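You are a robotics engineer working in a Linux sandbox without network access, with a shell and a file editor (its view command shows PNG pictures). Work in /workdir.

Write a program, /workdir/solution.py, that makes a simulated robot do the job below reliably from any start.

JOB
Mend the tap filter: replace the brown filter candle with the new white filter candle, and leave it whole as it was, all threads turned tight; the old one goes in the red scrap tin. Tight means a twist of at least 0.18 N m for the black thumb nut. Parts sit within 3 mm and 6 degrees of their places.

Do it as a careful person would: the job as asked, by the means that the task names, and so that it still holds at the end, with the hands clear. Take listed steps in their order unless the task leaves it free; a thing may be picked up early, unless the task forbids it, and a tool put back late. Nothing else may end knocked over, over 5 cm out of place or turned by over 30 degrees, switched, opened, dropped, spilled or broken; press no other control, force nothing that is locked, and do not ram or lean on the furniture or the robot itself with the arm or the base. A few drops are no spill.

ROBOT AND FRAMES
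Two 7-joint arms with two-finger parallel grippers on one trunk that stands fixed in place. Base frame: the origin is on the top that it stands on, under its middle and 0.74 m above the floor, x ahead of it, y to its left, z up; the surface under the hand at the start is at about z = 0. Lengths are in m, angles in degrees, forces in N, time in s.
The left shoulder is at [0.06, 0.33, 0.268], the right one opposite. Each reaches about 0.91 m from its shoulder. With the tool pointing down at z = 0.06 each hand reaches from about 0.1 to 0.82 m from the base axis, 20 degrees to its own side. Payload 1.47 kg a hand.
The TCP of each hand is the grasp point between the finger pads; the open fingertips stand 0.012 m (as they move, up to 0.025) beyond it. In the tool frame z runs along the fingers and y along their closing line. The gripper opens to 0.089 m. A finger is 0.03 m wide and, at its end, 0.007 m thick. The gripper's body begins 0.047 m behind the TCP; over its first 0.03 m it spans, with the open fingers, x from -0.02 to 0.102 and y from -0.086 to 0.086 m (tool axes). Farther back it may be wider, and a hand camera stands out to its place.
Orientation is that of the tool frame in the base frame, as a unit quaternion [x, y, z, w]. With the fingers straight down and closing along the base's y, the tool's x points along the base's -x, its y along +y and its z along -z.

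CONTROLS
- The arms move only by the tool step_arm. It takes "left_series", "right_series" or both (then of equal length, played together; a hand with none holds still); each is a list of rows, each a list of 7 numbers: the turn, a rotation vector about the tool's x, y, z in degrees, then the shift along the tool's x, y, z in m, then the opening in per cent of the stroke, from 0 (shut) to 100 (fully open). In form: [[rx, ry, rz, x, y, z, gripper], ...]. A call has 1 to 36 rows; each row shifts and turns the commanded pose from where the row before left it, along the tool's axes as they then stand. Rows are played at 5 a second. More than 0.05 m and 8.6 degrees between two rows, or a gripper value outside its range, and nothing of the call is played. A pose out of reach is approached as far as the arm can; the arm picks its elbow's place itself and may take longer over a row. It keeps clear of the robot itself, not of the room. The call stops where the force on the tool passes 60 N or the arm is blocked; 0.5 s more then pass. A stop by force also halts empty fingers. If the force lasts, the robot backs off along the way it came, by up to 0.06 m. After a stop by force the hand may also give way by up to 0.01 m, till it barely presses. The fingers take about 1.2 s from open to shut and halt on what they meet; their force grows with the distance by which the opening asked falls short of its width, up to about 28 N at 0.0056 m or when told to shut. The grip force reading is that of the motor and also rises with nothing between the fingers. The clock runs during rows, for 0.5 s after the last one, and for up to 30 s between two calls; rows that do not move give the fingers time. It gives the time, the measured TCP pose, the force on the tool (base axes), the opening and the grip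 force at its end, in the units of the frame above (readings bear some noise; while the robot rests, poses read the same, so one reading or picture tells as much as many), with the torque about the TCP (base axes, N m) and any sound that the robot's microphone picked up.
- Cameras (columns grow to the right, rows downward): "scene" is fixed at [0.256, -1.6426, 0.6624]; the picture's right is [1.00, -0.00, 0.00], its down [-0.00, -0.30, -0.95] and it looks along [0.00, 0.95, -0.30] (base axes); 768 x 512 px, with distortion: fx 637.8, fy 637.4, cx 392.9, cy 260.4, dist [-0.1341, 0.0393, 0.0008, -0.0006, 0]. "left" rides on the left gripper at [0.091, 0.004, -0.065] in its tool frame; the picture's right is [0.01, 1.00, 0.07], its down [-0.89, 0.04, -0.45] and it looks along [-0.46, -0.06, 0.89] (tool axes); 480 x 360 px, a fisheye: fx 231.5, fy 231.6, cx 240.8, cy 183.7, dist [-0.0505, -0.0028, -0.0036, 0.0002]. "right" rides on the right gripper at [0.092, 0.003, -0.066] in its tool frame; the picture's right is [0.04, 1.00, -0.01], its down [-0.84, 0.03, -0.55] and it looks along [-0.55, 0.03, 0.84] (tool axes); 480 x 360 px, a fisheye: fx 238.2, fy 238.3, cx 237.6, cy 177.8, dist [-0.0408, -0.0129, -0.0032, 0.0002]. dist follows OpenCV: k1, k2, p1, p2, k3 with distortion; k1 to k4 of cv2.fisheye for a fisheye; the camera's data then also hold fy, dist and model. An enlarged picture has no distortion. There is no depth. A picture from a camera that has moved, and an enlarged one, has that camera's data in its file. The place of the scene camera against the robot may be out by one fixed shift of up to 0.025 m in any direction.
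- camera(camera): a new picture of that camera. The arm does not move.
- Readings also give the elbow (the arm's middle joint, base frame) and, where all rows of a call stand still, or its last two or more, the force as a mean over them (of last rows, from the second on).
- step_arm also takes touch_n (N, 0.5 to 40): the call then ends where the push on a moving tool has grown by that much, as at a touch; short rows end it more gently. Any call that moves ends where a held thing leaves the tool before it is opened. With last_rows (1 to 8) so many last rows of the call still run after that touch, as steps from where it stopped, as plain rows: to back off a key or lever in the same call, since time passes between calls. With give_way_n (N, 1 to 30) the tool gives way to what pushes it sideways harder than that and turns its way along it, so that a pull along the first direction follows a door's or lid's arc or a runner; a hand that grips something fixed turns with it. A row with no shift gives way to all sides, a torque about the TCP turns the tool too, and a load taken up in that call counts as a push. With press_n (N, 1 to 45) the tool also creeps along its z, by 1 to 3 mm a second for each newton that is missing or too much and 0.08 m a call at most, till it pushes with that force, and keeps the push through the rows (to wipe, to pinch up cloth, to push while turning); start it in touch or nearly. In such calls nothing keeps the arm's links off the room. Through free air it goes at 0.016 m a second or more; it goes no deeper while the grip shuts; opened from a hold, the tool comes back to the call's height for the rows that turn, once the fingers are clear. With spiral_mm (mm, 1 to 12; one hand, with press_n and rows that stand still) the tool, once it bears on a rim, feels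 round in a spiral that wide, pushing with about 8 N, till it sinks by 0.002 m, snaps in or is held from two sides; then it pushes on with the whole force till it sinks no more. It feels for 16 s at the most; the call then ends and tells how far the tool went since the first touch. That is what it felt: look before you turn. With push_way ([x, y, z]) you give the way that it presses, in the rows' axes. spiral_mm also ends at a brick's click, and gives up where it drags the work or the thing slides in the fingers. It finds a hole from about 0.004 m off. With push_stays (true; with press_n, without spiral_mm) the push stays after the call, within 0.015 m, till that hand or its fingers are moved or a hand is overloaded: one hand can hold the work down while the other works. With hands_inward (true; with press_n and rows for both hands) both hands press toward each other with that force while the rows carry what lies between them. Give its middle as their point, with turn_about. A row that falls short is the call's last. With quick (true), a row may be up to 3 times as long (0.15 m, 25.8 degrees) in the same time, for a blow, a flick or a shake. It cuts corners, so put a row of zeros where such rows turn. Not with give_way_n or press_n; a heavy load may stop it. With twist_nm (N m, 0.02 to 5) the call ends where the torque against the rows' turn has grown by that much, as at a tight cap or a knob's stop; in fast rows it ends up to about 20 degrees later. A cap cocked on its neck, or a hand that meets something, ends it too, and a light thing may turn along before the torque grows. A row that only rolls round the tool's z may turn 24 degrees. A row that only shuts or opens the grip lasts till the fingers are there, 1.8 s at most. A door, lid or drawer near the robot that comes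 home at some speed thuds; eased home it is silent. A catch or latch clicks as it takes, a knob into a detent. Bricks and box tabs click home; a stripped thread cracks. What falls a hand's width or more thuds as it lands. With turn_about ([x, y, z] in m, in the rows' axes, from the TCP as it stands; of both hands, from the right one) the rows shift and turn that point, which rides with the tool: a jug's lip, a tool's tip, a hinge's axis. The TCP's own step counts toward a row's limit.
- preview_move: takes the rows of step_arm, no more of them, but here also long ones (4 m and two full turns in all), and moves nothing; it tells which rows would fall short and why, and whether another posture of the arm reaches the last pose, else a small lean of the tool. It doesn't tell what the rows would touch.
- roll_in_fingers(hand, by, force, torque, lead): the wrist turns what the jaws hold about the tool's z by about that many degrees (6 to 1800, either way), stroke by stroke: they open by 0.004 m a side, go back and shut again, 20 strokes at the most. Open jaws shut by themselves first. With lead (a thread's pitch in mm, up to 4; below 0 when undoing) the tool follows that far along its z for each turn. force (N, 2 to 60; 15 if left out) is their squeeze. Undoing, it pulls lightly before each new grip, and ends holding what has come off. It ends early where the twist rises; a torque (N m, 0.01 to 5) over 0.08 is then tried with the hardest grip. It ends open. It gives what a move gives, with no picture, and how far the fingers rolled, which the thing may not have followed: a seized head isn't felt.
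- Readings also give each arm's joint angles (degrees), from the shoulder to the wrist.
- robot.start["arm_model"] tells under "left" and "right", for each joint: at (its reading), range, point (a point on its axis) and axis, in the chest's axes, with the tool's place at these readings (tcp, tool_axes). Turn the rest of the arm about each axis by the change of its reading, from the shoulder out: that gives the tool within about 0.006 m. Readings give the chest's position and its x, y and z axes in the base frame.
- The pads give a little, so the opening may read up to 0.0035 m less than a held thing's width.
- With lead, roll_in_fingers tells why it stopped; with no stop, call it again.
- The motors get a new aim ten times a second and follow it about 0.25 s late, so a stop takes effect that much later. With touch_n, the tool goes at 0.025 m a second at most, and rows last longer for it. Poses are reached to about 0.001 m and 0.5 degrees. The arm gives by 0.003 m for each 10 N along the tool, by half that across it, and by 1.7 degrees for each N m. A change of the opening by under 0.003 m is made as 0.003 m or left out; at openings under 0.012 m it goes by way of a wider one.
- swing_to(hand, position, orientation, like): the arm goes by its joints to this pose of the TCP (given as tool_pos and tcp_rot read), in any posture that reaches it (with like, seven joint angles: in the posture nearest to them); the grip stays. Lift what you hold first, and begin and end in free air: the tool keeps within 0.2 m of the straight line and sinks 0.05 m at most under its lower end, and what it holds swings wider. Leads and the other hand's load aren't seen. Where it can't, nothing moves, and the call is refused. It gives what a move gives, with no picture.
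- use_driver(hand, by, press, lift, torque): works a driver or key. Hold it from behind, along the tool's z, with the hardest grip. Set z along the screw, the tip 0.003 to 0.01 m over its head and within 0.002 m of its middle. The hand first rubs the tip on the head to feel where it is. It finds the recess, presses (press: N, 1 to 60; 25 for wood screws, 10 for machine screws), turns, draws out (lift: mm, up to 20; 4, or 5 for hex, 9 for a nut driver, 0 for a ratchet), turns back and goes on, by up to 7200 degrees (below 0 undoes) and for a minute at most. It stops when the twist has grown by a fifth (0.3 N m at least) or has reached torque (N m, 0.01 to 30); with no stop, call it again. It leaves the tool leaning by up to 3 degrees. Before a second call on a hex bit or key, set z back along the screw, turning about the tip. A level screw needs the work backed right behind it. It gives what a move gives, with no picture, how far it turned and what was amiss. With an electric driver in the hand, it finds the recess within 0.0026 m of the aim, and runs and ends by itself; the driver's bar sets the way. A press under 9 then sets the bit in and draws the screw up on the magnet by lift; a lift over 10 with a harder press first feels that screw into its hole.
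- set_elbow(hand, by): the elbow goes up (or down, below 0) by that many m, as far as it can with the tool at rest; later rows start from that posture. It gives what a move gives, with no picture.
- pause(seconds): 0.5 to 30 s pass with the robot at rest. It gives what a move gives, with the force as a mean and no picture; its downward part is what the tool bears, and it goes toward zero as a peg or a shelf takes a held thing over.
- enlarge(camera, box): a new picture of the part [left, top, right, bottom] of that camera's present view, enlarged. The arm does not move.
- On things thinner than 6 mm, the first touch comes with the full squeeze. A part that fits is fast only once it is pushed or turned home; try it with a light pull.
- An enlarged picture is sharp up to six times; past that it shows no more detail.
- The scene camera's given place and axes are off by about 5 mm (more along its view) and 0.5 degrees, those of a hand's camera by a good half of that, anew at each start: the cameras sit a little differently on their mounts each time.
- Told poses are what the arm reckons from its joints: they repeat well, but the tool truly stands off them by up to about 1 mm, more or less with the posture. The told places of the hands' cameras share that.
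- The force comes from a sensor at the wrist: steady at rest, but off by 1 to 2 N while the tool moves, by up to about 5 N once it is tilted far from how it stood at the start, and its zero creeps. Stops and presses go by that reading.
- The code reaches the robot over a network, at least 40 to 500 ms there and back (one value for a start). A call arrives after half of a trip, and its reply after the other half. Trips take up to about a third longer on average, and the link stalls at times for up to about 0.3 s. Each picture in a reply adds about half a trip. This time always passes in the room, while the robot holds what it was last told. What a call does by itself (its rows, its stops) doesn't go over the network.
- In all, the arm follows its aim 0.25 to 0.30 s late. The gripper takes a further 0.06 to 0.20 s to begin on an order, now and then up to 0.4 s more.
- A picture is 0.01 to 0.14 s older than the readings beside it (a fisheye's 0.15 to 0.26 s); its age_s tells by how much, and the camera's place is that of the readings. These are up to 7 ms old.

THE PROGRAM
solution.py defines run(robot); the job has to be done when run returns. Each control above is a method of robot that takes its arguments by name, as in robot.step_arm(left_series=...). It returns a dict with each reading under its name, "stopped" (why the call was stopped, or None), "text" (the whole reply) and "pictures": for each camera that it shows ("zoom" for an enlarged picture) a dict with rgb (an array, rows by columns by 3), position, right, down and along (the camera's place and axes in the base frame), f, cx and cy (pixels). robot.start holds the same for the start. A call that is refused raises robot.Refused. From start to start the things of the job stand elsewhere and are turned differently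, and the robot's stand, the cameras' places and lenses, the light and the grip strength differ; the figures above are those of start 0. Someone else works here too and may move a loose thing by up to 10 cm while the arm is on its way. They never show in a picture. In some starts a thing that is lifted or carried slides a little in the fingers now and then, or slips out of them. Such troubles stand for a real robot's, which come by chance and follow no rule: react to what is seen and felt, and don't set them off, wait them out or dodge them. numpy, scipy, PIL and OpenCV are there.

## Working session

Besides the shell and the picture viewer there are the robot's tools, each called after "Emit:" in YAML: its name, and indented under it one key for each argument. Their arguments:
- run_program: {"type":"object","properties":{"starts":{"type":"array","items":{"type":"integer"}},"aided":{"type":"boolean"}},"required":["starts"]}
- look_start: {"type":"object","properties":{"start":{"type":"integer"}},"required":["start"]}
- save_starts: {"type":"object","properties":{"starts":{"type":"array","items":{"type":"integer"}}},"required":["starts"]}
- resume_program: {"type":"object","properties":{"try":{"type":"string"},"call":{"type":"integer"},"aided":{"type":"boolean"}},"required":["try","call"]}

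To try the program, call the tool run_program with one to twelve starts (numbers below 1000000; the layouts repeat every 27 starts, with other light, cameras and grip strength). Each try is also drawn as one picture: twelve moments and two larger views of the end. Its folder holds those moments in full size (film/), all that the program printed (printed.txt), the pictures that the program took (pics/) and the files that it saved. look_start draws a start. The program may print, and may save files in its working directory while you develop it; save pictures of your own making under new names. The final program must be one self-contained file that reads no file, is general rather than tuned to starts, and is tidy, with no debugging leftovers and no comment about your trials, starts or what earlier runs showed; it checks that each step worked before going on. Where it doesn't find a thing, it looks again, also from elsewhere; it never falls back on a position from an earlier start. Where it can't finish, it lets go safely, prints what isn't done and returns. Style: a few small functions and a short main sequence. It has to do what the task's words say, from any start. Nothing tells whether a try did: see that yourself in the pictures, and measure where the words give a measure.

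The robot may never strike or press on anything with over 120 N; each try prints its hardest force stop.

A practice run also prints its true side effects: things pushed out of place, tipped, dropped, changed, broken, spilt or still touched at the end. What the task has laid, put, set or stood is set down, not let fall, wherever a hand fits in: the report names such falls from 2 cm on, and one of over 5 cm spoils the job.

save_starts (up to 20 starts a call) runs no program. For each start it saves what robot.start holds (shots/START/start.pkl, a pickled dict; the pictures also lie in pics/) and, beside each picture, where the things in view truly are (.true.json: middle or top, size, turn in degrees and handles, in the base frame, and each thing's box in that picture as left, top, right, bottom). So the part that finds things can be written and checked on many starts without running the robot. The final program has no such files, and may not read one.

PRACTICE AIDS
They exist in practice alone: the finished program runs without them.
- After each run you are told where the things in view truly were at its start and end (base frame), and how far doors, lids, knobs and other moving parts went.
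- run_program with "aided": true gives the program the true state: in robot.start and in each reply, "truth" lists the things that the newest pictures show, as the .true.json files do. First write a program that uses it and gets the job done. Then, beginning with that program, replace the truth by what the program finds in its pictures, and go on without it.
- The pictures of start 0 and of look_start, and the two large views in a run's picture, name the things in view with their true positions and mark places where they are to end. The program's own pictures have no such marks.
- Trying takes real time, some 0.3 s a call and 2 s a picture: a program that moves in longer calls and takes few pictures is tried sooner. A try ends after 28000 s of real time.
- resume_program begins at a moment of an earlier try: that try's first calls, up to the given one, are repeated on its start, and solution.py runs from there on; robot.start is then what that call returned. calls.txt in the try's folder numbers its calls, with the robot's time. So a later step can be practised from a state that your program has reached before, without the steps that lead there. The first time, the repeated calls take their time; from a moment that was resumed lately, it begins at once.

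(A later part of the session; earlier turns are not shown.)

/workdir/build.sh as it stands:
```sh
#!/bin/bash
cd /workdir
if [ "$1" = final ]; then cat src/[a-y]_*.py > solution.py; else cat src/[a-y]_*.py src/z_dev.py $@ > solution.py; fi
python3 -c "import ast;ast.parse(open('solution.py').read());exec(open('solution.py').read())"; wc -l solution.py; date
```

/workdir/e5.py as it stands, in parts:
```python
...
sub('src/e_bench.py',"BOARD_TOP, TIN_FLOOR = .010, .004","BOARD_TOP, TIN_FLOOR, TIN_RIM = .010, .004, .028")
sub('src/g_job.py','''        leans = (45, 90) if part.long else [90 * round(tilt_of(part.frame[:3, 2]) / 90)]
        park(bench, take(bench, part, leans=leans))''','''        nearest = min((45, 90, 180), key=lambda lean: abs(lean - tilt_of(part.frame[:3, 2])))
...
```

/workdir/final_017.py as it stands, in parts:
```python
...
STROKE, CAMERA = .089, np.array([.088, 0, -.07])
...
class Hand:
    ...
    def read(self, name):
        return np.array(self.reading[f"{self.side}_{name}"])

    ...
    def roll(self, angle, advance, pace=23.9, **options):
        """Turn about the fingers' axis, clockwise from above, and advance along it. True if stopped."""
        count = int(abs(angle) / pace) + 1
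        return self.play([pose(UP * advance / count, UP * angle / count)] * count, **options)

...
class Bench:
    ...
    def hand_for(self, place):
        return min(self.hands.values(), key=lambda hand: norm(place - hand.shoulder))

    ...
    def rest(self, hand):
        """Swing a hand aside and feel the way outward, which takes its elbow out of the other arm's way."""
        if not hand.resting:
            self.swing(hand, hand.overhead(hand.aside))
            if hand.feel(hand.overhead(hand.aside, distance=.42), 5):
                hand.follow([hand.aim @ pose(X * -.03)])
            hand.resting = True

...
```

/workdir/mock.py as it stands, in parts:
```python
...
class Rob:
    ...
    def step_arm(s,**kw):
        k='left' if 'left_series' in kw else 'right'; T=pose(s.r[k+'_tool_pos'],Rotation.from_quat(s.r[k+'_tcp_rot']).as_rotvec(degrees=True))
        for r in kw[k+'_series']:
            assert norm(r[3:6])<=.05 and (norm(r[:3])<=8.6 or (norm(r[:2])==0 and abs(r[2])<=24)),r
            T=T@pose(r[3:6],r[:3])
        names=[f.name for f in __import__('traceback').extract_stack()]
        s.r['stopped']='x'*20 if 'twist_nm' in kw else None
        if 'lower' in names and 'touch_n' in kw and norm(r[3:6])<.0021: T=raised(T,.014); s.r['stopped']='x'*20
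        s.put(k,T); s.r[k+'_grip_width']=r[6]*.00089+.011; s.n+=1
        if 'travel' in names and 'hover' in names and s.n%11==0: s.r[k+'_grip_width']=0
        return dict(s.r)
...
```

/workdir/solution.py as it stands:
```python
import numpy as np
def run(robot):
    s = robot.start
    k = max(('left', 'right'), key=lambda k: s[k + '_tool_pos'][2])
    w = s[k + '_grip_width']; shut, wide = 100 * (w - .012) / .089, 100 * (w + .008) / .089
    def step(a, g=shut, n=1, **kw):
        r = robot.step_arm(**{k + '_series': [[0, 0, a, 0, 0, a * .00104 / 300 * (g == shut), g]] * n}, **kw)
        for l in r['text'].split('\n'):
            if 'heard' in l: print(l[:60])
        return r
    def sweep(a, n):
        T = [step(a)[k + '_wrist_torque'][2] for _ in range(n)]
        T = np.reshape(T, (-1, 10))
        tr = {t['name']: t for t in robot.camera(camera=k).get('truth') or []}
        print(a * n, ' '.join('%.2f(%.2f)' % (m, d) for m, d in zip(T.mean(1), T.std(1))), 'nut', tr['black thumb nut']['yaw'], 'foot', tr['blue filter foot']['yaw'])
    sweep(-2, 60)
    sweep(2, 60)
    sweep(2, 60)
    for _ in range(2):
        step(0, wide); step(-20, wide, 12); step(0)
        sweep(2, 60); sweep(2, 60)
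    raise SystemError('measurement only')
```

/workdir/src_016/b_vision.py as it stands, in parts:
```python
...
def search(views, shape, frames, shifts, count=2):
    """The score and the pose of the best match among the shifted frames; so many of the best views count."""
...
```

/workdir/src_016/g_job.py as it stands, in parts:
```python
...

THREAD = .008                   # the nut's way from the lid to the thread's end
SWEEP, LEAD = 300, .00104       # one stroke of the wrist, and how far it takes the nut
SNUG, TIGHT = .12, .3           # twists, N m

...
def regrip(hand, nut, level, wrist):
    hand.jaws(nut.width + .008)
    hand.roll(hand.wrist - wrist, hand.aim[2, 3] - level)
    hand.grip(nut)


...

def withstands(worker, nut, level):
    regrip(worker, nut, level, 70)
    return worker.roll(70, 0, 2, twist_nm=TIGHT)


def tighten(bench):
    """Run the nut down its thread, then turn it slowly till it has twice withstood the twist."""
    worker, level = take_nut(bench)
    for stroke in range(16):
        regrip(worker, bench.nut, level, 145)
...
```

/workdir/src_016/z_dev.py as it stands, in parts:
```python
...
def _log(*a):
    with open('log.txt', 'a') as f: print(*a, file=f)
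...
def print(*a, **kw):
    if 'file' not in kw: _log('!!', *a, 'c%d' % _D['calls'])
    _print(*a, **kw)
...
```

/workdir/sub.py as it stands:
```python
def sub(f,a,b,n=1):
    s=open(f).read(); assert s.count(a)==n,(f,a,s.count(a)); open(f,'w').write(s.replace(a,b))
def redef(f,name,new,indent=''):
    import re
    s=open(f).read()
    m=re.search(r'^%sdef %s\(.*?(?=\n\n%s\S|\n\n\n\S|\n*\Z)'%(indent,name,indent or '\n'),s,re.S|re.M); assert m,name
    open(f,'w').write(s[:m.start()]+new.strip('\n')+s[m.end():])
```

```bash
cd /workdir && cp final_017.py solution.py && grep -E '^   c35[0-5] ' runs/015_start30/log.txt | sed -E 's/ j \[[^]]*\]//' | cut -c1-135; cat > e8.py <<'EOF'
from sub import *
f='src/g_job.py'
sub(f,"SNUG, TIGHT = .12, .3           # twists, N m","SNUG, TIGHT, FIRM = .12, .18, .3    # twists, N m")
sub(f,"THREAD = .008                   #","THREAD = .008                       #")
sub(f,"SWEEP, LEAD = 300, .00104       #","SWEEP, LEAD = 300, .00104           #")
redef(f,'withstands','''
def withstands(worker, nut, level):
    """Whether the nut stops a slow, firm turn and, turned on a little, still bears a tight twist at rest."""
    regrip(worker, nut, level, 70)
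    if not worker.roll(70, 0, 2, twist_nm=FIRM):
        return False
    worker.roll(12, 0, 2)
    return worker.read("wrist_torque")[2] > TIGHT
''')
EOF
python3 e8.py && cat > src/zz_twist.py <<'EOF'
_tg = tighten
def tighten(bench):
    _tg(bench)
    worker, out = bench.hand_for(bench.site), []
    regrip(worker, bench.nut, worker.aim[2, 3], worker.wrist)
    for i in range(12):
        worker.reading = worker.robot.step_arm(**{worker.side + '_series': [[0, 0, .25, 0, 0, 0, 100 * worker.opening / STROKE]]})
        out.append(worker.read('wrist_torque')[2])
    worker.aim = worker.tool
    _log('!! TWIST slow mean %.2f sd %.2f' % (np.mean(out[4:]), np.std(out[4:])))
EOF
sed -i "s/s.put(k,T); s.r\[k+'_grip_width'\]/s.r[k+'_wrist_torque']=[0,0,.3]; s.put(k,T); s.r[k+'_grip_width']/" mock.py; ./build.sh src/zz_twist.py && python3 mock.py 2>&1 | tail -3 | cut -c1-200
```

```text
   c350 t662 r step_ 1 [0.172, -0.0373, 0.18] h-42 l0.4 F [1.4, 2.2, 0.1] Tz -0.04 w 0.0251 
   c351 t668 r step_ 36 ('twist_nm', 0.3) [0.1719, -0.0369, 0.18] h-68 l0.5 F [-0.1, -0.4, 0.6] Tz -0.25 w 0.0248 STOP row 16 (right ha
   c352 t669 r step_ 1 [0.1717, -0.0372, 0.1801] h-68 l0.5 F [0.2, -0.7, 0.2] Tz -0.01 w 0.034 
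   c353 t670 r step_ 2 [0.1716, -0.0371, 0.1801] h-38 l0.8 F [0.1, -0.4, -0.1] Tz -0.02 w 0.034 
   c354 t672 r step_ 1 [0.1715, -0.0372, 0.1801] h-38 l0.8 F [-0.7, -1.6, 0.6] Tz 0.01 w 0.0251 
   c355 t674 r step_ 36 ('twist_nm', 0.3) [0.1713, -0.037, 0.18] h-46 l0.5 F [0.0, 0.1, 0.2] Tz -0.06 w 0.0257 STOP row 5 (right hand):
1431 solution.py
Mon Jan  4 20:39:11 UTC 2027
Setback: the lid left the fingers.
Setback: the thumb nut left the fingers.
```

```bash
cd /workdir && wc -l solution.py && grep -n -A9 "^def withstands" solution.py && tail -3 solution.py | cut -c1-120; ls runs | tail -3
```

```text
1431 solution.py
1194:def withstands(worker, nut, level):
1195-    """Whether the nut stops a slow, firm turn and, turned on a little, still bears a tight twist at rest."""
1196-    regrip(worker, nut, level, 70)
1197-    if not worker.roll(70, 0, 2, twist_nm=FIRM):
1198-        return False
1199-    worker.roll(12, 0, 2)
1200-    return worker.read("wrist_torque")[2] > TIGHT
1201-
1202-
1203-def tighten(bench):
        out.append(worker.read('wrist_torque')[2])
    worker.aim = worker.tool
    _log('!! TWIST slow mean %.2f sd %.2f' % (np.mean(out[4:]), np.std(out[4:])))
018_start1005
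018_start1011
019_start1001
```

Emit:
run_program:
  starts: [1011,1005,42,43,50,53]
  aided: true

```text
start 1011: the program ran to its end; ended at 680 s after 383 calls; force stops 0; side effects: none; picture: runs/020_start1011/film.png
truly, at the start (base frame, m): blue filter foot middle [0.356, 0.079, 0.078], turned -144.0 degrees; white filter candle middle [0.466, 0.277, 0.049], turned -176.0 degrees; clear filter tube middle [0.356, 0.079, 0.075], turned -144.0 degrees; blue filter lid middle [0.356, 0.079, 0.131], turned -144.0 degrees; black thumb nut middle [0.356, 0.079, 0.152], turned -2.0 degrees; brown filter candle middle [0.356, 0.079, 0.075], turned -144.0 degrees; scrap top [0.144, -0.054, -0.001], turned -124.0 degrees; tap filter leaflet middle [0.543, -0.054, 0.128], turned -108.0 degrees; candle board middle [0.445, 0.297, 0.008], turned -115.0 degrees; red scrap tin middle [0.144, -0.054, 0.01], turned -124.0 degrees
truly, at the end (base frame, m): blue filter foot middle [0.357, 0.079, 0.078], turned -144.0 degrees; white filter candle middle [0.358, 0.079, 0.075], turned 154.0 degrees; clear filter tube middle [0.358, 0.079, 0.075], turned -101.0 degrees; blue filter lid middle [0.357, 0.079, 0.131], turned -163.0 degrees; black thumb nut middle [0.357, 0.079, 0.15], turned 121.0 degrees; brown filter candle middle [0.144, -0.054, 0.043], turned -70.0 degrees; scrap top [0.144, -0.054, -0.001], turned -124.0 degrees; folded red t-shirt middle [0.499, 0.83, 0.005], turned -123.0 degrees
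truly, parts that move: brown gift mailer right outer wall turns from 90 (shut) to 0 (open) degrees: -0 at the start, -0 to -0 on the way, -0 at the end; brown gift mailer back wall turns from 90 (shut) to 0 (open) degrees: -0 at the start, -0 to -0 on the way, -0 at the end; brown gift mailer right inner wall turns from 90 (shut) to 0 (open) degrees: 0 at the start, 0 to 0 on the way, 0 at the end; brown gift mailer right wall top turns from 90 (shut) to 0 (open) degrees: 0 at the start, 0 to 0 on the way, 0 at the end; brown gift mailer left outer wall turns from 90 (shut) to 0 (open) degrees: -0 at the start, -0 to -0 on the way, -0 at the end

start 1005: the program ran to its end; ended at 724 s after 407 calls; force stops 0; side effects: none; picture: runs/020_start1005/film.png
truly, at the start (base frame, m): blue filter foot middle [0.207, -0.047, 0.075], turned -31.0 degrees; white filter candle middle [0.192, 0.121, 0.046], turned -178.0 degrees; clear filter tube middle [0.207, -0.047, 0.072], turned -31.0 degrees; blue filter lid middle [0.207, -0.047, 0.129], turned -31.0 degrees; black thumb nut middle [0.207, -0.047, 0.149], turned -31.0 degrees; brown filter candle middle [0.207, -0.047, 0.072], turned -31.0 degrees; scrap top [0.3, -0.317, -0.004], turned -74.0 degrees; tap filter leaflet middle [0.505, -0.038, 0.124], turned -78.0 degrees; red scrap tin middle [0.3, -0.317, 0.008], turned -74.0 degrees; candle board middle [0.157, 0.151, 0.004], turned -83.0 degrees
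truly, at the end (base frame, m): blue filter foot middle [0.207, -0.049, 0.075], turned -31.0 degrees; white filter candle middle [0.207, -0.049, 0.072], turned -178.0 degrees; clear filter tube middle [0.207, -0.049, 0.072], turned -33.0 degrees; blue filter lid middle [0.208, -0.049, 0.129], turned -33.0 degrees; black thumb nut middle [0.207, -0.049, 0.148], turned 6.0 degrees; brown filter candle middle [0.299, -0.32, 0.04], turned 45.0 degrees; scrap top [0.3, -0.317, -0.004], turned -74.0 degrees; pink wrapped soap middle [0.069, 0.549, 0.002], turned 58.0 degrees
truly, parts that move: brown gift mailer front wall turns from 90 (shut) to 0 (open) degrees: 0 at the start, 0 to 0 on the way, 0 at the end; brown gift mailer right front ear turns from 90 (shut) to 0 (open) degrees: -0 at the start, -0 to -0 on the way, -0 at the end; brown gift mailer left front ear turns from 90 (shut) to 0 (open) degrees: -0 at the start, -0 to -0 on the way, -0 at the end

start 42: the program ran to its end; ended at 673 s after 373 calls; force stops 0; side effects: none; picture: runs/020_start42/film.png
truly, at the start (base frame, m): blue filter foot middle [0.341, -0.338, 0.085], turned -21.0 degrees; white filter candle middle [0.185, -0.175, 0.055], turned -48.0 degrees; clear filter tube middle [0.341, -0.338, 0.082], turned -21.0 degrees; blue filter lid middle [0.341, -0.338, 0.14], turned -21.0 degrees; black thumb nut middle [0.341, -0.338, 0.161], turned 155.0 degrees; brown filter candle middle [0.341, -0.338, 0.082], turned -21.0 degrees; scrap top [0.564, -0.463, 0.004], turned -82.0 degrees; tap filter leaflet middle [0.564, -0.118, 0.132], turned -48.0 degrees; candle board middle [0.226, -0.171, 0.013], turned -55.0 degrees; red scrap tin middle [0.564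, -0.463, 0.015], turned -82.0 degrees
truly, at the end (base frame, m): blue filter foot middle [0.341, -0.34, 0.085], turned -22.0 degrees; white filter candle middle [0.341, -0.339, 0.082], turned -94.0 degrees; clear filter tube middle [0.34, -0.34, 0.082], turned -7.0 degrees; blue filter lid middle [0.34, -0.339, 0.14], turned -50.0 degrees; black thumb nut middle [0.341, -0.34, 0.16], turned -48.0 degrees; brown filter candle middle [0.565, -0.462, 0.049], turned 55.0 degrees; scrap top [0.564, -0.463, 0.004], turned -82.0 degrees
truly, parts that move: brown gift mailer back wall turns from 90 (shut) to 0 (open) degrees: -0 at the start, -0 to -0 on the way, -0 at the end; brown gift mailer right back ear turns from 90 (shut) to 0 (open) degrees: 0 at the start, 0 to 0 on the way, 0 at the end; brown gift mailer left back ear turns from 90 (shut) to 0 (open) degrees: 0 at the start, 0 to 0 on the way, 0 at the end

start 43: the program ran to its end; ended at 902 s after 431 calls; force stops 0; side effects: none; picture: runs/020_start43/film.png
truly, at the start (base frame, m): blue filter foot middle [0.18, -0.01, 0.078], turned -75.0 degrees; white filter candle middle [0.292, 0.24, 0.048], turned -37.0 degrees; clear filter tube middle [0.18, -0.01, 0.075], turned -75.0 degrees; blue filter lid middle [0.18, -0.01, 0.134], turned -75.0 degrees; black thumb nut middle [0.18, -0.01, 0.156], turned -168.0 degrees; brown filter candle middle [0.18, -0.01, 0.075], turned -75.0 degrees; scrap top [0.279, -0.285, -0.005], turned -68.0 degrees; candle board middle [0.297, 0.192, 0.004], turned -73.0 degrees; tap filter leaflet middle [0.587, -0.04, 0.123], turned -102.0 degrees; red scrap tin middle [0.279, -0.285, 0.006], turned -68.0 degrees
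truly, at the end (base frame, m): blue filter foot middle [0.183, -0.015, 0.078], turned -78.0 degrees; white filter candle middle [0.183, -0.015, 0.075], turned -85.0 degrees; clear filter tube middle [0.183, -0.015, 0.075], turned -77.0 degrees; blue filter lid middle [0.183, -0.016, 0.134], turned -152.0 degrees; black thumb nut middle [0.183, -0.015, 0.155], turned 117.0 degrees; brown filter candle middle [0.28, -0.285, 0.041], turned 87.0 degrees; scrap top [0.279, -0.285, -0.005], turned -68.0 degrees; pink wrapped soap middle [0.284, 0.574, 0.02], turned -113.0 degrees; folded red t-shirt middle [0.074, 0.694, 0.001], turned -93.0 degrees
truly, parts that move: brown gift mailer front wall turns from 90 (shut) to 0 (open) degrees: 0 at the start, 0 to 0 on the way, 0 at the end; brown gift mailer right front ear turns from 90 (shut) to 0 (open) degrees: -0 at the start, -0 to -0 on the way, -0 at the end; brown gift mailer left front ear turns from 90 (shut) to 0 (open) degrees: -0 at the start, -0 to -0 on the way, -0 at the end
Setback: the lid left the fingers.

start 50: the program ran to its end; ended at 700 s after 368 calls; force stops 0; side effects: none; picture: runs/020_start50/film.png
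truly, at the start (base frame, m): blue filter foot middle [0.379, 0.086, 0.087], turned -11.0 degrees; white filter candle middle [0.196, 0.049, 0.056], turned 60.0 degrees; clear filter tube middle [0.379, 0.086, 0.083], turned -11.0 degrees; blue filter lid middle [0.379, 0.086, 0.142], turned -11.0 degrees; black thumb nut middle [0.379, 0.086, 0.163], turned 130.0 degrees; brown filter candle middle [0.379, 0.086, 0.083], turned -11.0 degrees; scrap top [0.667, 0.013, 0.004], turned 7.0 degrees; tap filter leaflet middle [0.359, 0.358, 0.132], turned 4.0 degrees
truly, at the end (base frame, m): blue filter foot middle [0.38, 0.087, 0.087], turned -10.0 degrees; white filter candle middle [0.38, 0.086, 0.083], turned 76.0 degrees; clear filter tube middle [0.38, 0.087, 0.083], turned 33.0 degrees; blue filter lid middle [0.38, 0.087, 0.142], turned 50.0 degrees; black thumb nut middle [0.38, 0.087, 0.163], turned -9.0 degrees; brown filter candle middle [0.668, 0.013, 0.05], turned 3.0 degrees; scrap top [0.667, 0.013, 0.004], turned 7.0 degrees

start 53: the program ran to its end; ended at 760 s after 380 calls; force stops 0; side effects: none; picture: runs/020_start53/film.png
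truly, at the start (base frame, m): blue filter foot middle [0.344, -0.178, 0.084], turned 0.0 degrees; white filter candle middle [0.235, -0.027, 0.054], turned 97.0 degrees; clear filter tube middle [0.344, -0.178, 0.08], turned 0.0 degrees; blue filter lid middle [0.344, -0.178, 0.139], turned 0.0 degrees; black thumb nut middle [0.344, -0.178, 0.161], turned -124.0 degrees; brown filter candle middle [0.344, -0.178, 0.08], turned 0.0 degrees; scrap top [0.523, -0.323, 0.002], turned -12.0 degrees; tap filter leaflet middle [0.573, 0.097, 0.131], turned -43.0 degrees; red scrap tin middle [0.523, -0.323, 0.012], turned -12.0 degrees
truly, at the end (base frame, m): blue filter foot middle [0.345, -0.187, 0.084], turned -6.0 degrees; white filter candle middle [0.345, -0.187, 0.08], turned 61.0 degrees; clear filter tube middle [0.345, -0.187, 0.08], turned -23.0 degrees; blue filter lid middle [0.345, -0.187, 0.138], turned 7.0 degrees; black thumb nut middle [0.345, -0.187, 0.159], turned 0.0 degrees; brown filter candle middle [0.523, -0.323, 0.047], turned 91.0 degrees; scrap top [0.523, -0.323, 0.002], turned -12.0 degrees
```

```bash
cd /workdir && python3 - <<'EOF'
import glob,re
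for f in sorted(glob.glob('runs/020_*/log.txt')):
    A=open(f).readlines(); L=[l for l in A if l.startswith('   c')]
    r=[]
    for b,c in zip(L,L[1:]):
        if "'twist_nm', 0.3" in b:
            m=re.search(r'STOP row (\d+)',b)
            r.append('@%s then %s'%(m[1] if m else '-',re.search(r'Tz (\S+)',c)[1]))
    print(f[14:-8],*r,*[l[3:].strip() for l in A if 'TWIST' in l],'crack' if any('crack' in l for l in A) else '')
EOF
./build.sh final; sed -n '/^# -* the thumb nut/,/^def steadying/p' solution.py; awk 'length>120' solution.py | wc -l
```

```text
1005 @22 then 0.51 @5 then 0.34 TWIST slow mean 0.23 sd 0.04 
1011 @18 then 0.33 @3 then 0.36 TWIST slow mean 0.29 sd 0.07 
42 @13 then 0.1 @3 then 0.42 @3 then 0.45 TWIST slow mean 0.36 sd 0.11 
43 @8 then 0.26 @3 then 0.37 TWIST slow mean 0.21 sd 0.05 
50 @13 then 0.35 @3 then 0.33 TWIST slow mean 0.25 sd 0.05 
53 @29 then 0.38 @5 then 0.38 TWIST slow mean 0.26 sd 0.05 
1316 solution.py
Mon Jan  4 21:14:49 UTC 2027
# ---------------------------------------------------------------- the thumb nut

THREAD = .008                       # the nut's way from the lid to the thread's end
SWEEP, LEAD = 300, .00104           # one stroke of the wrist, and how far it takes the nut
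SNUG, TIGHT, FIRM = .12, .18, .3    # twists, N m


def steadying_pose(bench, hand):
0
```

Emit:
run_program:
  starts: [1013,1014,1015,1016,1017,1018,1019,1020,1021,1022,1023,1024]

```text
start 1013: the program ran to its end; ended at 851 s after 437 calls; force stops 0; side effects: none; picture: runs/021_start1013/film.png
truly, at the start (base frame, m): blue filter foot middle [0.362, -0.143, 0.075], turned -56.0 degrees; white filter candle middle [0.203, 0.006, 0.046], turned 24.0 degrees; clear filter tube middle [0.362, -0.143, 0.072], turned -56.0 degrees; blue filter lid middle [0.362, -0.143, 0.128], turned -56.0 degrees; black thumb nut middle [0.362, -0.143, 0.149], turned 60.0 degrees; brown filter candle middle [0.362, -0.143, 0.072], turned -56.0 degrees; scrap top [0.439, -0.345, -0.004], turned -67.0 degrees; tap filter leaflet middle [0.575, 0.025, 0.125], turned -47.0 degrees; red scrap tin middle [0.439, -0.345, 0.007], turned -67.0 degrees
truly, at the end (base frame, m): blue filter foot middle [0.362, -0.146, 0.075], turned -59.0 degrees; white filter candle middle [0.362, -0.146, 0.072], turned -8.0 degrees; clear filter tube middle [0.362, -0.146, 0.072], turned -47.0 degrees; blue filter lid middle [0.362, -0.146, 0.128], turned -63.0 degrees; black thumb nut middle [0.362, -0.146, 0.147], turned -125.0 degrees; brown filter candle middle [0.439, -0.345, 0.04], turned -26.0 degrees; scrap top [0.439, -0.345, -0.004], turned -67.0 degrees
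truly, parts that move: brown gift mailer back wall turns from 90 (shut) to 0 (open) degrees: -0 at the start, -0 to -0 on the way, -0 at the end; brown gift mailer right outer wall turns from 90 (shut) to 0 (open) degrees: -0 at the start, -0 to -0 on the way, -0 at the end; brown gift mailer right back ear turns from 90 (shut) to 0 (open) degrees: 0 at the start, 0 to 0 on the way, 0 at the end; brown gift mailer right inner wall turns from 90 (shut) to 0 (open) degrees: 0 at the start, 0 to 0 on the way, 0 at the end
Setback: the lid is not where it was.

start 1014: the program ran to its end; ended at 640 s after 349 calls; force stops 0; side effects: none; picture: runs/021_start1014/film.png
truly, at the start (base frame, m): blue filter foot middle [0.341, -0.338, 0.085], turned -21.0 degrees; white filter candle middle [0.185, -0.175, 0.055], turned -48.0 degrees; clear filter tube middle [0.341, -0.338, 0.082], turned -21.0 degrees; blue filter lid middle [0.341, -0.338, 0.14], turned -21.0 degrees; black thumb nut middle [0.341, -0.338, 0.161], turned 155.0 degrees; brown filter candle middle [0.341, -0.338, 0.082], turned -21.0 degrees; scrap top [0.564, -0.463, 0.004], turned -82.0 degrees; tap filter leaflet middle [0.564, -0.118, 0.132], turned -48.0 degrees; red scrap tin middle [0.564, -0.463, 0.015], turned -82.0 degrees; candle board middle [0.226, -0.171, 0.013], turned -55.0 degrees
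truly, at the end (base frame, m): blue filter foot middle [0.341, -0.341, 0.085], turned -21.0 degrees; white filter candle middle [0.342, -0.341, 0.082], turned -94.0 degrees; clear filter tube middle [0.342, -0.341, 0.082], turned 38.0 degrees; blue filter lid middle [0.342, -0.341, 0.14], turned -39.0 degrees; black thumb nut middle [0.341, -0.341, 0.16], turned -47.0 degrees; brown filter candle middle [0.565, -0.463, 0.049], turned 54.0 degrees; scrap top [0.564, -0.463, 0.004], turned -82.0 degrees

start 1015: the program ran to its end; ended at 817 s after 393 calls; force stops 0; side effects: none; picture: runs/021_start1015/film.png
truly, at the start (base frame, m): blue filter foot middle [0.18, -0.01, 0.078], turned -75.0 degrees; white filter candle middle [0.292, 0.24, 0.048], turned -37.0 degrees; clear filter tube middle [0.18, -0.01, 0.075], turned -75.0 degrees; blue filter lid middle [0.18, -0.01, 0.134], turned -75.0 degrees; black thumb nut middle [0.18, -0.01, 0.156], turned -168.0 degrees; brown filter candle middle [0.18, -0.01, 0.075], turned -75.0 degrees; scrap top [0.279, -0.285, -0.005], turned -68.0 degrees; tap filter leaflet middle [0.587, -0.04, 0.123], turned -102.0 degrees; red scrap tin middle [0.279, -0.285, 0.006], turned -68.0 degrees; candle board middle [0.297, 0.192, 0.004], turned -73.0 degrees
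truly, at the end (base frame, m): blue filter foot middle [0.177, -0.009, 0.078], turned -76.0 degrees; white filter candle middle [0.177, -0.008, 0.075], turned -71.0 degrees; clear filter tube middle [0.177, -0.009, 0.075], turned -75.0 degrees; blue filter lid middle [0.177, -0.009, 0.134], turned -152.0 degrees; black thumb nut middle [0.177, -0.009, 0.155], turned 95.0 degrees; brown filter candle middle [0.28, -0.286, 0.041], turned 74.0 degrees; scrap top [0.279, -0.285, -0.005], turned -68.0 degrees; pink wrapped soap middle [0.284, 0.573, 0.02], turned -113.0 degrees; folded red t-shirt middle [0.075, 0.694, 0.001], turned -93.0 degrees
truly, parts that move: brown gift mailer front wall turns from 90 (shut) to 0 (open) degrees: 0 at the start, 0 to 0 on the way, 0 at the end; brown gift mailer left front ear turns from 90 (shut) to 0 (open) degrees: -0 at the start, -0 to -0 on the way, -0 at the end; brown gift mailer back wall turns from 90 (shut) to 0 (open) degrees: -0 at the start, -0 to -0 on the way, -0 at the end; brown gift mailer right front ear turns from 90 (shut) to 0 (open) degrees: -0 at the start, -0 to -0 on the way, -0 at the end
Setback: the white candle did not go down to its seat.

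start 1016: the program ran to its end; ended at 815 s after 420 calls; force stops 0; side effects: none; picture: runs/021_start1016/film.png
truly, at the start (base frame, m): blue filter foot middle [0.408, -0.125, 0.079], turned -68.0 degrees; white filter candle middle [0.188, -0.014, 0.049], turned 28.0 degrees; clear filter tube middle [0.408, -0.125, 0.076], turned -68.0 degrees; blue filter lid middle [0.408, -0.125, 0.134], turned -68.0 degrees; black thumb nut middle [0.408, -0.125, 0.156], turned 170.0 degrees; brown filter candle middle [0.408, -0.125, 0.076], turned -68.0 degrees; scrap top [0.484, -0.362, -0.002], turned -52.0 degrees; tap filter leaflet middle [0.579, 0.033, 0.126], turned -36.0 degrees; red scrap tin middle [0.484, -0.362, 0.009], turned -52.0 degrees; candle board middle [0.191, -0.05, 0.006], turned -89.0 degrees
truly, at the end (base frame, m): blue filter foot middle [0.41, -0.13, 0.079], turned -71.0 degrees; white filter candle middle [0.409, -0.129, 0.076], turned -4.0 degrees; clear filter tube middle [0.409, -0.129, 0.075], turned 17.0 degrees; blue filter lid middle [0.409, -0.129, 0.133], turned -60.0 degrees; black thumb nut middle [0.41, -0.13, 0.153], turned -95.0 degrees; brown filter candle middle [0.483, -0.362, 0.043], turned -113.0 degrees; scrap top [0.484, -0.362, -0.002], turned -52.0 degrees
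truly, parts that move: brown gift mailer back wall turns from 90 (shut) to 0 (open) degrees: -0 at the start, -0 to -0 on the way, -0 at the end; brown gift mailer right inner wall turns from 90 (shut) to 0 (open) degrees: 0 at the start, 0 to 0 on the way, 0 at the end; brown gift mailer lid turns from 90 (shut) to 0 (open) degrees: -0 at the start, -0 to -0 on the way, -0 at the end; brown gift mailer right outer wall turns from 90 (shut) to 0 (open) degrees: -0 at the start, -0 to -0 on the way, -0 at the end; brown gift mailer right wall top turns from 90 (shut) to 0 (open) degrees: 0 at the start, 0 to 0 on the way, 0 at the end; brown gift mailer tuck flap turns from 90 (shut) to 0 (open) degrees: -0 at the start, -0 to -0 on the way, -0 at the end; brown gift mailer left outer wall turns from 90 (shut) to 0 (open) degrees: -0 at the start, -0 to -0 on the way, -0 at the end
Setback: the filter could not be measured.
Setback: the clear tube did not go down to its seat.

start 1017: the program ran to its end; ended at 977 s after 445 calls; force stops 0; side effects: none; picture: runs/021_start1017/film.png
truly, at the start (base frame, m): blue filter foot middle [0.178, 0.047, 0.08], turned -127.0 degrees; white filter candle middle [0.309, 0.253, 0.05], turned -139.0 degrees; clear filter tube middle [0.178, 0.047, 0.076], turned -127.0 degrees; blue filter lid middle [0.178, 0.047, 0.134], turned -127.0 degrees; black thumb nut middle [0.178, 0.047, 0.156], turned 119.0 degrees; brown filter candle middle [0.178, 0.047, 0.076], turned -127.0 degrees; scrap top [0.205, -0.185, -0.001], turned -106.0 degrees; tap filter leaflet middle [0.527, 0.016, 0.127], turned -108.0 degrees; candle board middle [0.273, 0.284, 0.007], turned -107.0 degrees; red scrap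 tin middle [0.205, -0.185, 0.011], turned -106.0 degrees
truly, at the end (base frame, m): blue filter foot middle [0.182, 0.054, 0.08], turned -126.0 degrees; white filter candle middle [0.182, 0.054, 0.076], turned 161.0 degrees; clear filter tube middle [0.182, 0.054, 0.076], turned 40.0 degrees; blue filter lid middle [0.182, 0.054, 0.134], turned 128.0 degrees; black thumb nut middle [0.182, 0.054, 0.154], turned 29.0 degrees; brown filter candle middle [0.204, -0.186, 0.044], turned -55.0 degrees; scrap top [0.205, -0.185, -0.001], turned -106.0 degrees; pink wrapped soap middle [0.326, 0.722, 0.005], turned -79.0 degrees; folded red t-shirt middle [0.152, 0.799, 0.005], turned -103.0 degrees
truly, parts that move: brown gift mailer back wall turns from 90 (shut) to 0 (open) degrees: -0 at the start, -0 to -0 on the way, -0 at the end; brown gift mailer lid turns from 90 (shut) to 0 (open) degrees: -0 at the start, -0 to -0 on the way, -0 at the end; brown gift mailer left back ear turns from 90 (shut) to 0 (open) degrees: 0 at the start, 0 to 0 on the way, 0 at the end
Setback: the clear tube is not where it was.

start 1018: the program ran to its end; ended at 924 s after 481 calls; force stops 0; side effects: none; picture: runs/021_start1018/film.png
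truly, at the start (base frame, m): blue filter foot middle [0.311, -0.273, 0.077], turned -37.0 degrees; white filter candle middle [0.169, -0.028, 0.047], turned 17.0 degrees; clear filter tube middle [0.311, -0.273, 0.074], turned -37.0 degrees; blue filter lid middle [0.311, -0.273, 0.132], turned -37.0 degrees; black thumb nut middle [0.311, -0.273, 0.155], turned 152.0 degrees; brown filter candle middle [0.311, -0.273, 0.074], turned -37.0 degrees; scrap top [0.534, -0.394, -0.006], turned -10.0 degrees; red scrap tin middle [0.534, -0.394, 0.005], turned -10.0 degrees; tap filter leaflet middle [0.564, 0.007, 0.123], turned -50.0 degrees
truly, at the end (base frame, m): blue filter foot middle [0.311, -0.274, 0.077], turned -37.0 degrees; white filter candle middle [0.311, -0.274, 0.074], turned -129.0 degrees; clear filter tube middle [0.312, -0.274, 0.074], turned -30.0 degrees; blue filter lid middle [0.312, -0.274, 0.132], turned -53.0 degrees; black thumb nut middle [0.311, -0.274, 0.153], turned 169.0 degrees; brown filter candle middle [0.535, -0.395, 0.04], turned 64.0 degrees; scrap top [0.534, -0.394, -0.006], turned -10.0 degrees
truly, parts that move: brown gift mailer back wall turns from 90 (shut) to 0 (open) degrees: -0 at the start, -0 to -0 on the way, -0 at the end; brown gift mailer left outer wall turns from 90 (shut) to 0 (open) degrees: -0 at the start, -0 to -0 on the way, -0 at the end; brown gift mailer lid turns from 90 (shut) to 0 (open) degrees: -0 at the start, -0 to -0 on the way, -0 at the end
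Setback: the clear tube left the fingers.
Setback: the white candle left the fingers.

start 1019: the program ran to its end; ended at 1094 s after 525 calls; force stops 0; side effects: none; picture: runs/021_start1019/film.png
truly, at the start (base frame, m): blue filter foot middle [0.191, 0.047, 0.077], turned -77.0 degrees; white filter candle middle [0.209, 0.212, 0.047], turned 84.0 degrees; clear filter tube middle [0.191, 0.047, 0.074], turned -77.0 degrees; blue filter lid middle [0.191, 0.047, 0.131], turned -77.0 degrees; black thumb nut middle [0.191, 0.047, 0.153], turned -41.0 degrees; brown filter candle middle [0.191, 0.047, 0.074], turned -77.0 degrees; scrap top [0.259, -0.18, -0.003], turned -132.0 degrees; tap filter leaflet middle [0.511, -0.04, 0.125], turned -94.0 degrees; candle board middle [0.26, 0.201, 0.005], turned -138.0 degrees; red scrap tin middle [0.259, -0.18, 0.008], turned -132.0 degrees
truly, at the end (base frame, m): blue filter foot middle [0.191, 0.047, 0.077], turned -77.0 degrees; white filter candle middle [0.192, 0.048, 0.074], turned 84.0 degrees; clear filter tube middle [0.192, 0.047, 0.073], turned 140.0 degrees; blue filter lid middle [0.192, 0.047, 0.131], turned 78.0 degrees; black thumb nut middle [0.191, 0.047, 0.15], turned -151.0 degrees; brown filter candle middle [0.258, -0.181, 0.041], turned 72.0 degrees; scrap top [0.259, -0.18, -0.003], turned -132.0 degrees; pink wrapped soap middle [0.276, 0.682, 0.002], turned -102.0 degrees; folded red t-shirt middle [0.053, 0.754, 0.002], turned -95.0 degrees
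truly, parts that move: brown gift mailer left lid wing turns from 90 (shut) to 0 (open) degrees: 0 at the start, 0 to 0 on the way, 0 at the end; brown gift mailer lid turns from 90 (shut) to 0 (open) degrees: -0 at the start, -0 to -0 on the way, -0 at the end; brown gift mailer right lid wing turns from 90 (shut) to 0 (open) degrees: 0 at the start, 0 to 0 on the way, 0 at the end
Setback: the brown candle left the fingers.
Setback: the clear tube left the fingers.

start 1020: the program ran to its end; ended at 669 s after 357 calls; force stops 0; side effects: none; picture: runs/021_start1020/film.png
truly, at the start (base frame, m): blue filter foot middle [0.238, -0.287, 0.082], turned -79.0 degrees; white filter candle middle [0.115, -0.02, 0.053], turned -19.0 degrees; clear filter tube middle [0.238, -0.287, 0.079], turned -79.0 degrees; blue filter lid middle [0.238, -0.287, 0.135], turned -79.0 degrees; black thumb nut middle [0.238, -0.287, 0.155], turned -79.0 degrees; brown filter candle middle [0.238, -0.287, 0.079], turned -79.0 degrees; scrap top [0.382, -0.43, 0.003], turned -45.0 degrees; tap filter leaflet middle [0.562, -0.1, 0.132], turned -57.0 degrees; candle board middle [0.163, -0.037, 0.012], turned -33.0 degrees; red scrap tin middle [0.382, -0.43, 0.014], turned -45.0 degrees
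truly, at the end (base frame, m): blue filter foot middle [0.237, -0.297, 0.082], turned -88.0 degrees; white filter candle middle [0.237, -0.297, 0.079], turned -55.0 degrees; clear filter tube middle [0.237, -0.297, 0.079], turned -133.0 degrees; blue filter lid middle [0.237, -0.297, 0.135], turned -83.0 degrees; black thumb nut middle [0.237, -0.297, 0.155], turned 145.0 degrees; brown filter candle middle [0.382, -0.431, 0.047], turned -156.0 degrees; scrap top [0.382, -0.43, 0.003], turned -45.0 degrees
truly, parts that move: brown gift mailer front wall turns from 90 (shut) to 0 (open) degrees: 0 at the start, 0 to 0 on the way, 0 at the end

start 1021: the program ran to its end; ended at 636 s after 351 calls; force stops 0; side effects: none; picture: runs/021_start1021/film.png
truly, at the start (base frame, m): blue filter foot middle [0.351, -0.252, 0.085], turned -38.0 degrees; white filter candle middle [0.212, -0.093, 0.054], turned -29.0 degrees; clear filter tube middle [0.351, -0.252, 0.082], turned -38.0 degrees; blue filter lid middle [0.351, -0.252, 0.142], turned -38.0 degrees; black thumb nut middle [0.351, -0.252, 0.163], turned 41.0 degrees; brown filter candle middle [0.351, -0.252, 0.082], turned -38.0 degrees; scrap top [0.411, -0.519, 0.001], turned -54.0 degrees; tap filter leaflet middle [0.567, -0.122, 0.13], turned -48.0 degrees; red scrap tin middle [0.411, -0.519, 0.013], turned -54.0 degrees
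truly, at the end (base frame, m): blue filter foot middle [0.349, -0.262, 0.085], turned -46.0 degrees; white filter candle middle [0.349, -0.262, 0.082], turned -67.0 degrees; clear filter tube middle [0.349, -0.262, 0.082], turned -32.0 degrees; blue filter lid middle [0.349, -0.263, 0.142], turned -47.0 degrees; black thumb nut middle [0.349, -0.262, 0.163], turned 28.0 degrees; brown filter candle middle [0.412, -0.521, 0.048], turned 9.0 degrees; scrap top [0.411, -0.519, 0.001], turned -54.0 degrees; red scrap tin middle [0.411, -0.519, 0.013], turned -54.0 degrees
truly, parts that move: brown gift mailer right inner wall turns from 90 (shut) to 0 (open) degrees: 0 at the start, 0 to 0 on the way, 0 at the end; brown gift mailer right outer wall turns from 90 (shut) to 0 (open) degrees: -0 at the start, -0 to -0 on the way, -0 at the end; brown gift mailer back wall turns from 90 (shut) to 0 (open) degrees: -0 at the start, -0 to -0 on the way, -0 at the end; brown gift mailer left back ear turns from 90 (shut) to 0 (open) degrees: 0 at the start, 0 to 0 on the way, 0 at the end

start 1022: the program ran to its end; ended at 608 s after 357 calls; force stops 0; side effects: none; picture: runs/021_start1022/film.png
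truly, at the start (base frame, m): blue filter foot middle [0.379, 0.086, 0.087], turned -11.0 degrees; white filter candle middle [0.196, 0.049, 0.056], turned 60.0 degrees; clear filter tube middle [0.379, 0.086, 0.083], turned -11.0 degrees; blue filter lid middle [0.379, 0.086, 0.142], turned -11.0 degrees; black thumb nut middle [0.379, 0.086, 0.163], turned 130.0 degrees; brown filter candle middle [0.379, 0.086, 0.083], turned -11.0 degrees; scrap top [0.667, 0.013, 0.004], turned 7.0 degrees; tap filter leaflet middle [0.359, 0.358, 0.132], turned 4.0 degrees; candle board middle [0.159, 0.018, 0.013], turned 26.0 degrees; red scrap tin middle [0.667, 0.013, 0.014], turned 7.0 degrees
truly, at the end (base frame, m): blue filter foot middle [0.38, 0.086, 0.087], turned -10.0 degrees; white filter candle middle [0.379, 0.086, 0.083], turned 90.0 degrees; clear filter tube middle [0.38, 0.086, 0.083], turned -100.0 degrees; blue filter lid middle [0.38, 0.086, 0.142], turned -86.0 degrees; black thumb nut middle [0.38, 0.086, 0.162], turned 19.0 degrees; brown filter candle middle [0.667, 0.013, 0.05], turned 79.0 degrees; scrap top [0.667, 0.013, 0.004], turned 7.0 degrees

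start 1023: the program ran to its end; ended at 804 s after 427 calls; force stops 0; side effects: none; picture: runs/021_start1023/film.png
truly, at the start (base frame, m): blue filter foot middle [0.27, -0.257, 0.084], turned 5.0 degrees; white filter candle middle [0.191, -0.029, 0.054], turned 112.0 degrees; clear filter tube middle [0.27, -0.257, 0.081], turned 5.0 degrees; blue filter lid middle [0.27, -0.257, 0.14], turned 5.0 degrees; black thumb nut middle [0.27, -0.257, 0.16], turned 5.0 degrees; brown filter candle middle [0.27, -0.257, 0.081], turned 5.0 degrees; scrap top [0.435, -0.445, 0.002], turned -48.0 degrees; tap filter leaflet middle [0.504, -0.01, 0.13], turned -52.0 degrees; candle board middle [0.212, -0.021, 0.011], turned -84.0 degrees; red scrap tin middle [0.435, -0.445, 0.013], turned -48.0 degrees
truly, at the end (base frame, m): blue filter foot middle [0.27, -0.258, 0.084], turned 4.0 degrees; white filter candle middle [0.27, -0.258, 0.081], turned 67.0 degrees; clear filter tube middle [0.271, -0.258, 0.081], turned 4.0 degrees; blue filter lid middle [0.271, -0.259, 0.14], turned 27.0 degrees; black thumb nut middle [0.27, -0.258, 0.16], turned 2.0 degrees; brown filter candle middle [0.434, -0.447, 0.048], turned 50.0 degrees; scrap top [0.435, -0.445, 0.002], turned -48.0 degrees
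truly, parts that move: brown gift mailer front wall turns from 90 (shut) to 0 (open) degrees: 0 at the start, 0 to 0 on the way, 0 at the end
Setback: the lid left the fingers.

start 1024: the program ran to its end; ended at 646 s after 371 calls; force stops 0; side effects: none; picture: runs/021_start1024/film.png
truly, at the start (base frame, m): blue filter foot middle [0.494, -0.03, 0.081], turned 40.0 degrees; white filter candle middle [0.282, -0.05, 0.051], turned -61.0 degrees; clear filter tube middle [0.494, -0.03, 0.077], turned 40.0 degrees; blue filter lid middle [0.494, -0.03, 0.134], turned 40.0 degrees; black thumb nut middle [0.494, -0.03, 0.154], turned -134.0 degrees; brown filter candle middle [0.494, -0.03, 0.077], turned 40.0 degrees; scrap top [0.722, 0.038, 0.002], turned 12.0 degrees; tap filter leaflet middle [0.436, 0.366, 0.13], turned 9.0 degrees; candle board middle [0.231, -0.042, 0.01], turned 2.0 degrees
truly, at the end (base frame, m): blue filter foot middle [0.499, -0.037, 0.081], turned 39.0 degrees; white filter candle middle [0.5, -0.037, 0.077], turned -78.0 degrees; clear filter tube middle [0.499, -0.036, 0.077], turned 38.0 degrees; blue filter lid middle [0.499, -0.036, 0.134], turned 158.0 degrees; black thumb nut middle [0.499, -0.037, 0.153], turned -169.0 degrees; brown filter candle middle [0.723, 0.037, 0.046], turned 10.0 degrees; scrap top [0.722, 0.038, 0.002], turned 12.0 degrees
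truly, parts that move: brown gift mailer right outer wall turns from 90 (shut) to 0 (open) degrees: -0 at the start, -0 to -0 on the way, -0 at the end; brown gift mailer left outer wall turns from 90 (shut) to 0 (open) degrees: -0 at the start, -0 to -0 on the way, -0 at the end; brown gift mailer left wall top turns from 90 (shut) to 0 (open) degrees: 0 at the start, 0 to 0 on the way, 0 at the end; brown gift mailer left inner wall turns from 90 (shut) to 0 (open) degrees: 0 at the start, 0 to 0 on the way, 0 at the end
```

```bash
cd /workdir && cp solution.py final_021.py && cp -r src src_021 && cmp solution.py runs/021_start1013/solution.py && python3 - <<'EOF'
import cv2,numpy as np
ims=[]
for s in range(1013,1025):
    im=cv2.imread(f'runs/021_start{s}/film.png')[600:1000,20:620]
    im=cv2.resize(im,(450,300),interpolation=cv2.INTER_AREA); cv2.putText(im,str(s),(5,20),0,.6,(255,255,255),2); ims.append(im)
cv2.imwrite('v/ends021.png',np.vstack([np.hstack(ims[i:i+4]) for i in (0,4,8)]))
EOF
grep -h "fit#.*cam" runs/01[3-8]*/log.txt runs/020*/log.txt | awk '{print $3}' | sort -n | awk '{a[NR]=$1} END{print NR, a[1],a[2],a[3],a[4],a[5],a[int(NR/2)],a[NR]}'; ls runs/021_start1016/pics | grep png | head -32 | paste -sd' '
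```

```text
85 0.70 0.74 0.76 0.79 0.80 0.87 0.93
000_left.png 000_right.png 000_scene.png 013_left.png 016_left.png 025_right.png 029_right.png 033_right.png 041_right.png 042_zoom.png 046_right.png 047_zoom.png 051_right.png 052_zoom.png 055_right.png 057_zoom.png 060_right.png 061_zoom.png 068_right.png 069_zoom.png 127_right.png 128_zoom.png 139_right.png 140_zoom.png 148_right.png 149_zoom.png 164_left.png 165_zoom.png 169_left.png 170_zoom.png 173_left.png 174_zoom.png
```

View /workdir/v/ends021.png

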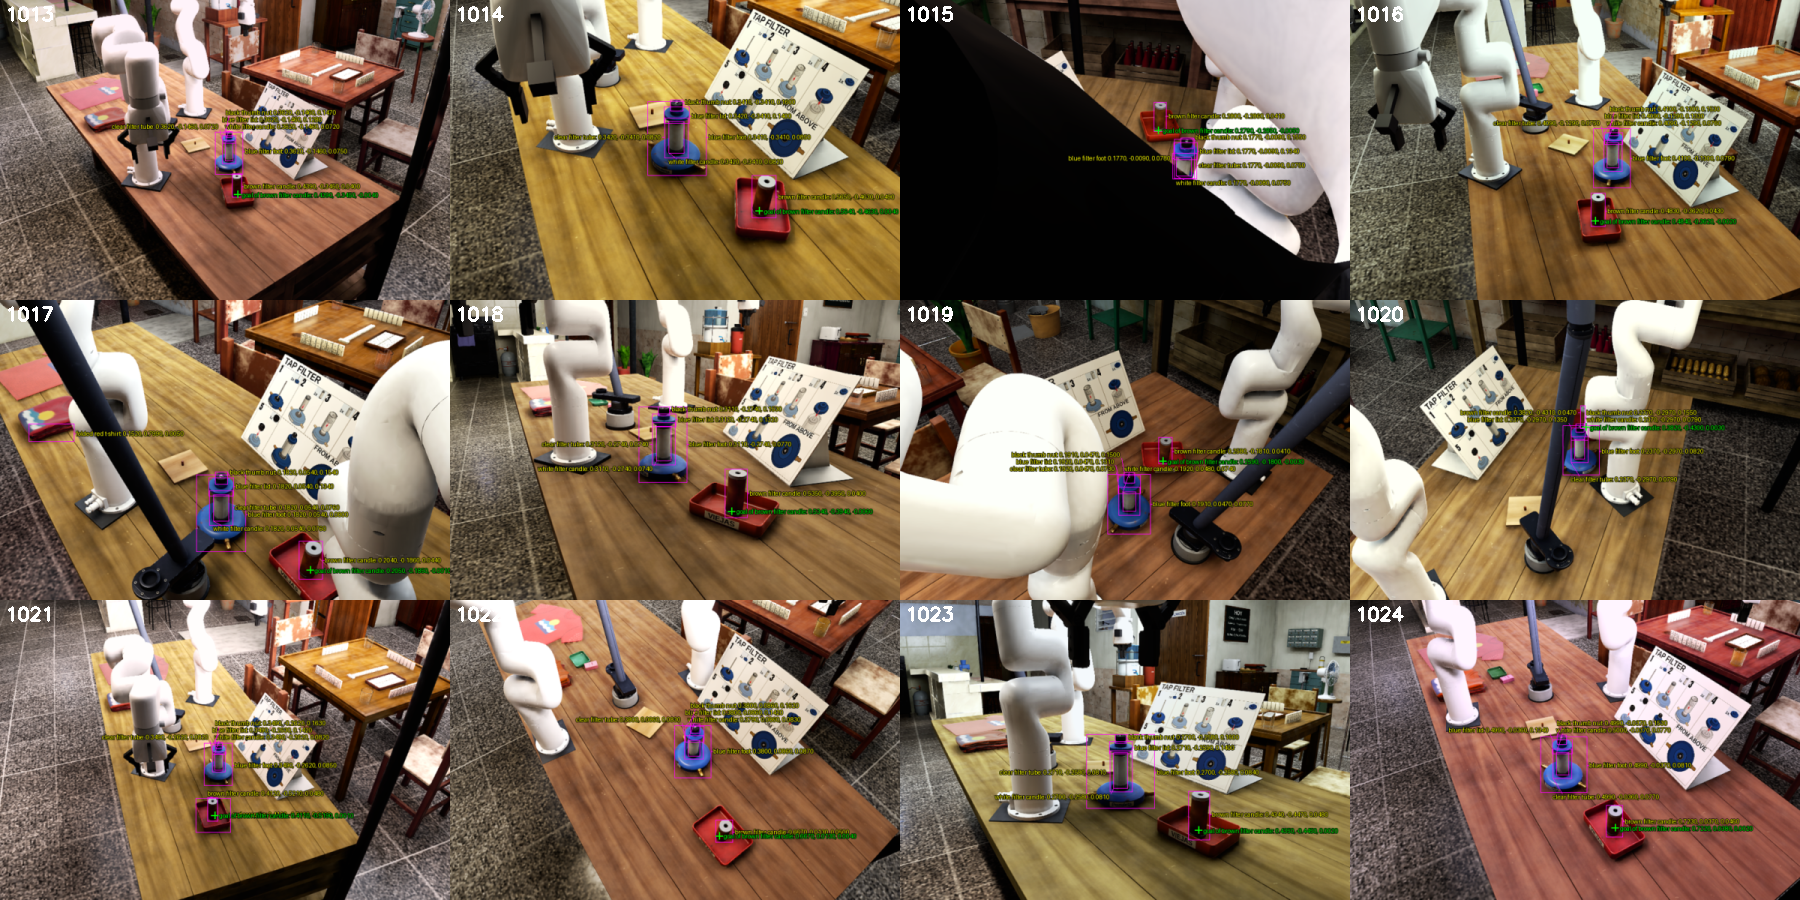

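```bash
cd /workdir && ls runs/021_start1016/pics | grep png | sed -n 25,52p | paste -sd' '; python3 - <<'EOF'
import cv2,numpy as np,glob
fs=[f for f in sorted(glob.glob('runs/021_start1016/pics/*zoom.png')) if int(f.split('/')[-1][:3])>160][:8]
ims=[]
for f in fs:
    im=cv2.resize(cv2.imread(f),(300,300),interpolation=cv2.INTER_AREA); cv2.putText(im,f.split('/')[-1][:3],(5,20),0,.6,(255,255,255),2); ims.append(im)
cv2.imwrite('v/m1016.png',np.vstack([np.hstack(ims[:4]),np.hstack(ims[4:])]))
EOF
```

```text
148_right.png 149_zoom.png 164_left.png 165_zoom.png 169_left.png 170_zoom.png 173_left.png 174_zoom.png 177_left.png 178_zoom.png 190_left.png 191_zoom.png 194_left.png 195_zoom.png 198_left.png 199_zoom.png 202_left.png 203_zoom.png 207_left.png 208_zoom.png 218_left.png 219_zoom.png 233_right.png 234_zoom.png 244_right.png 245_zoom.png 248_right.png 251_right.png
```

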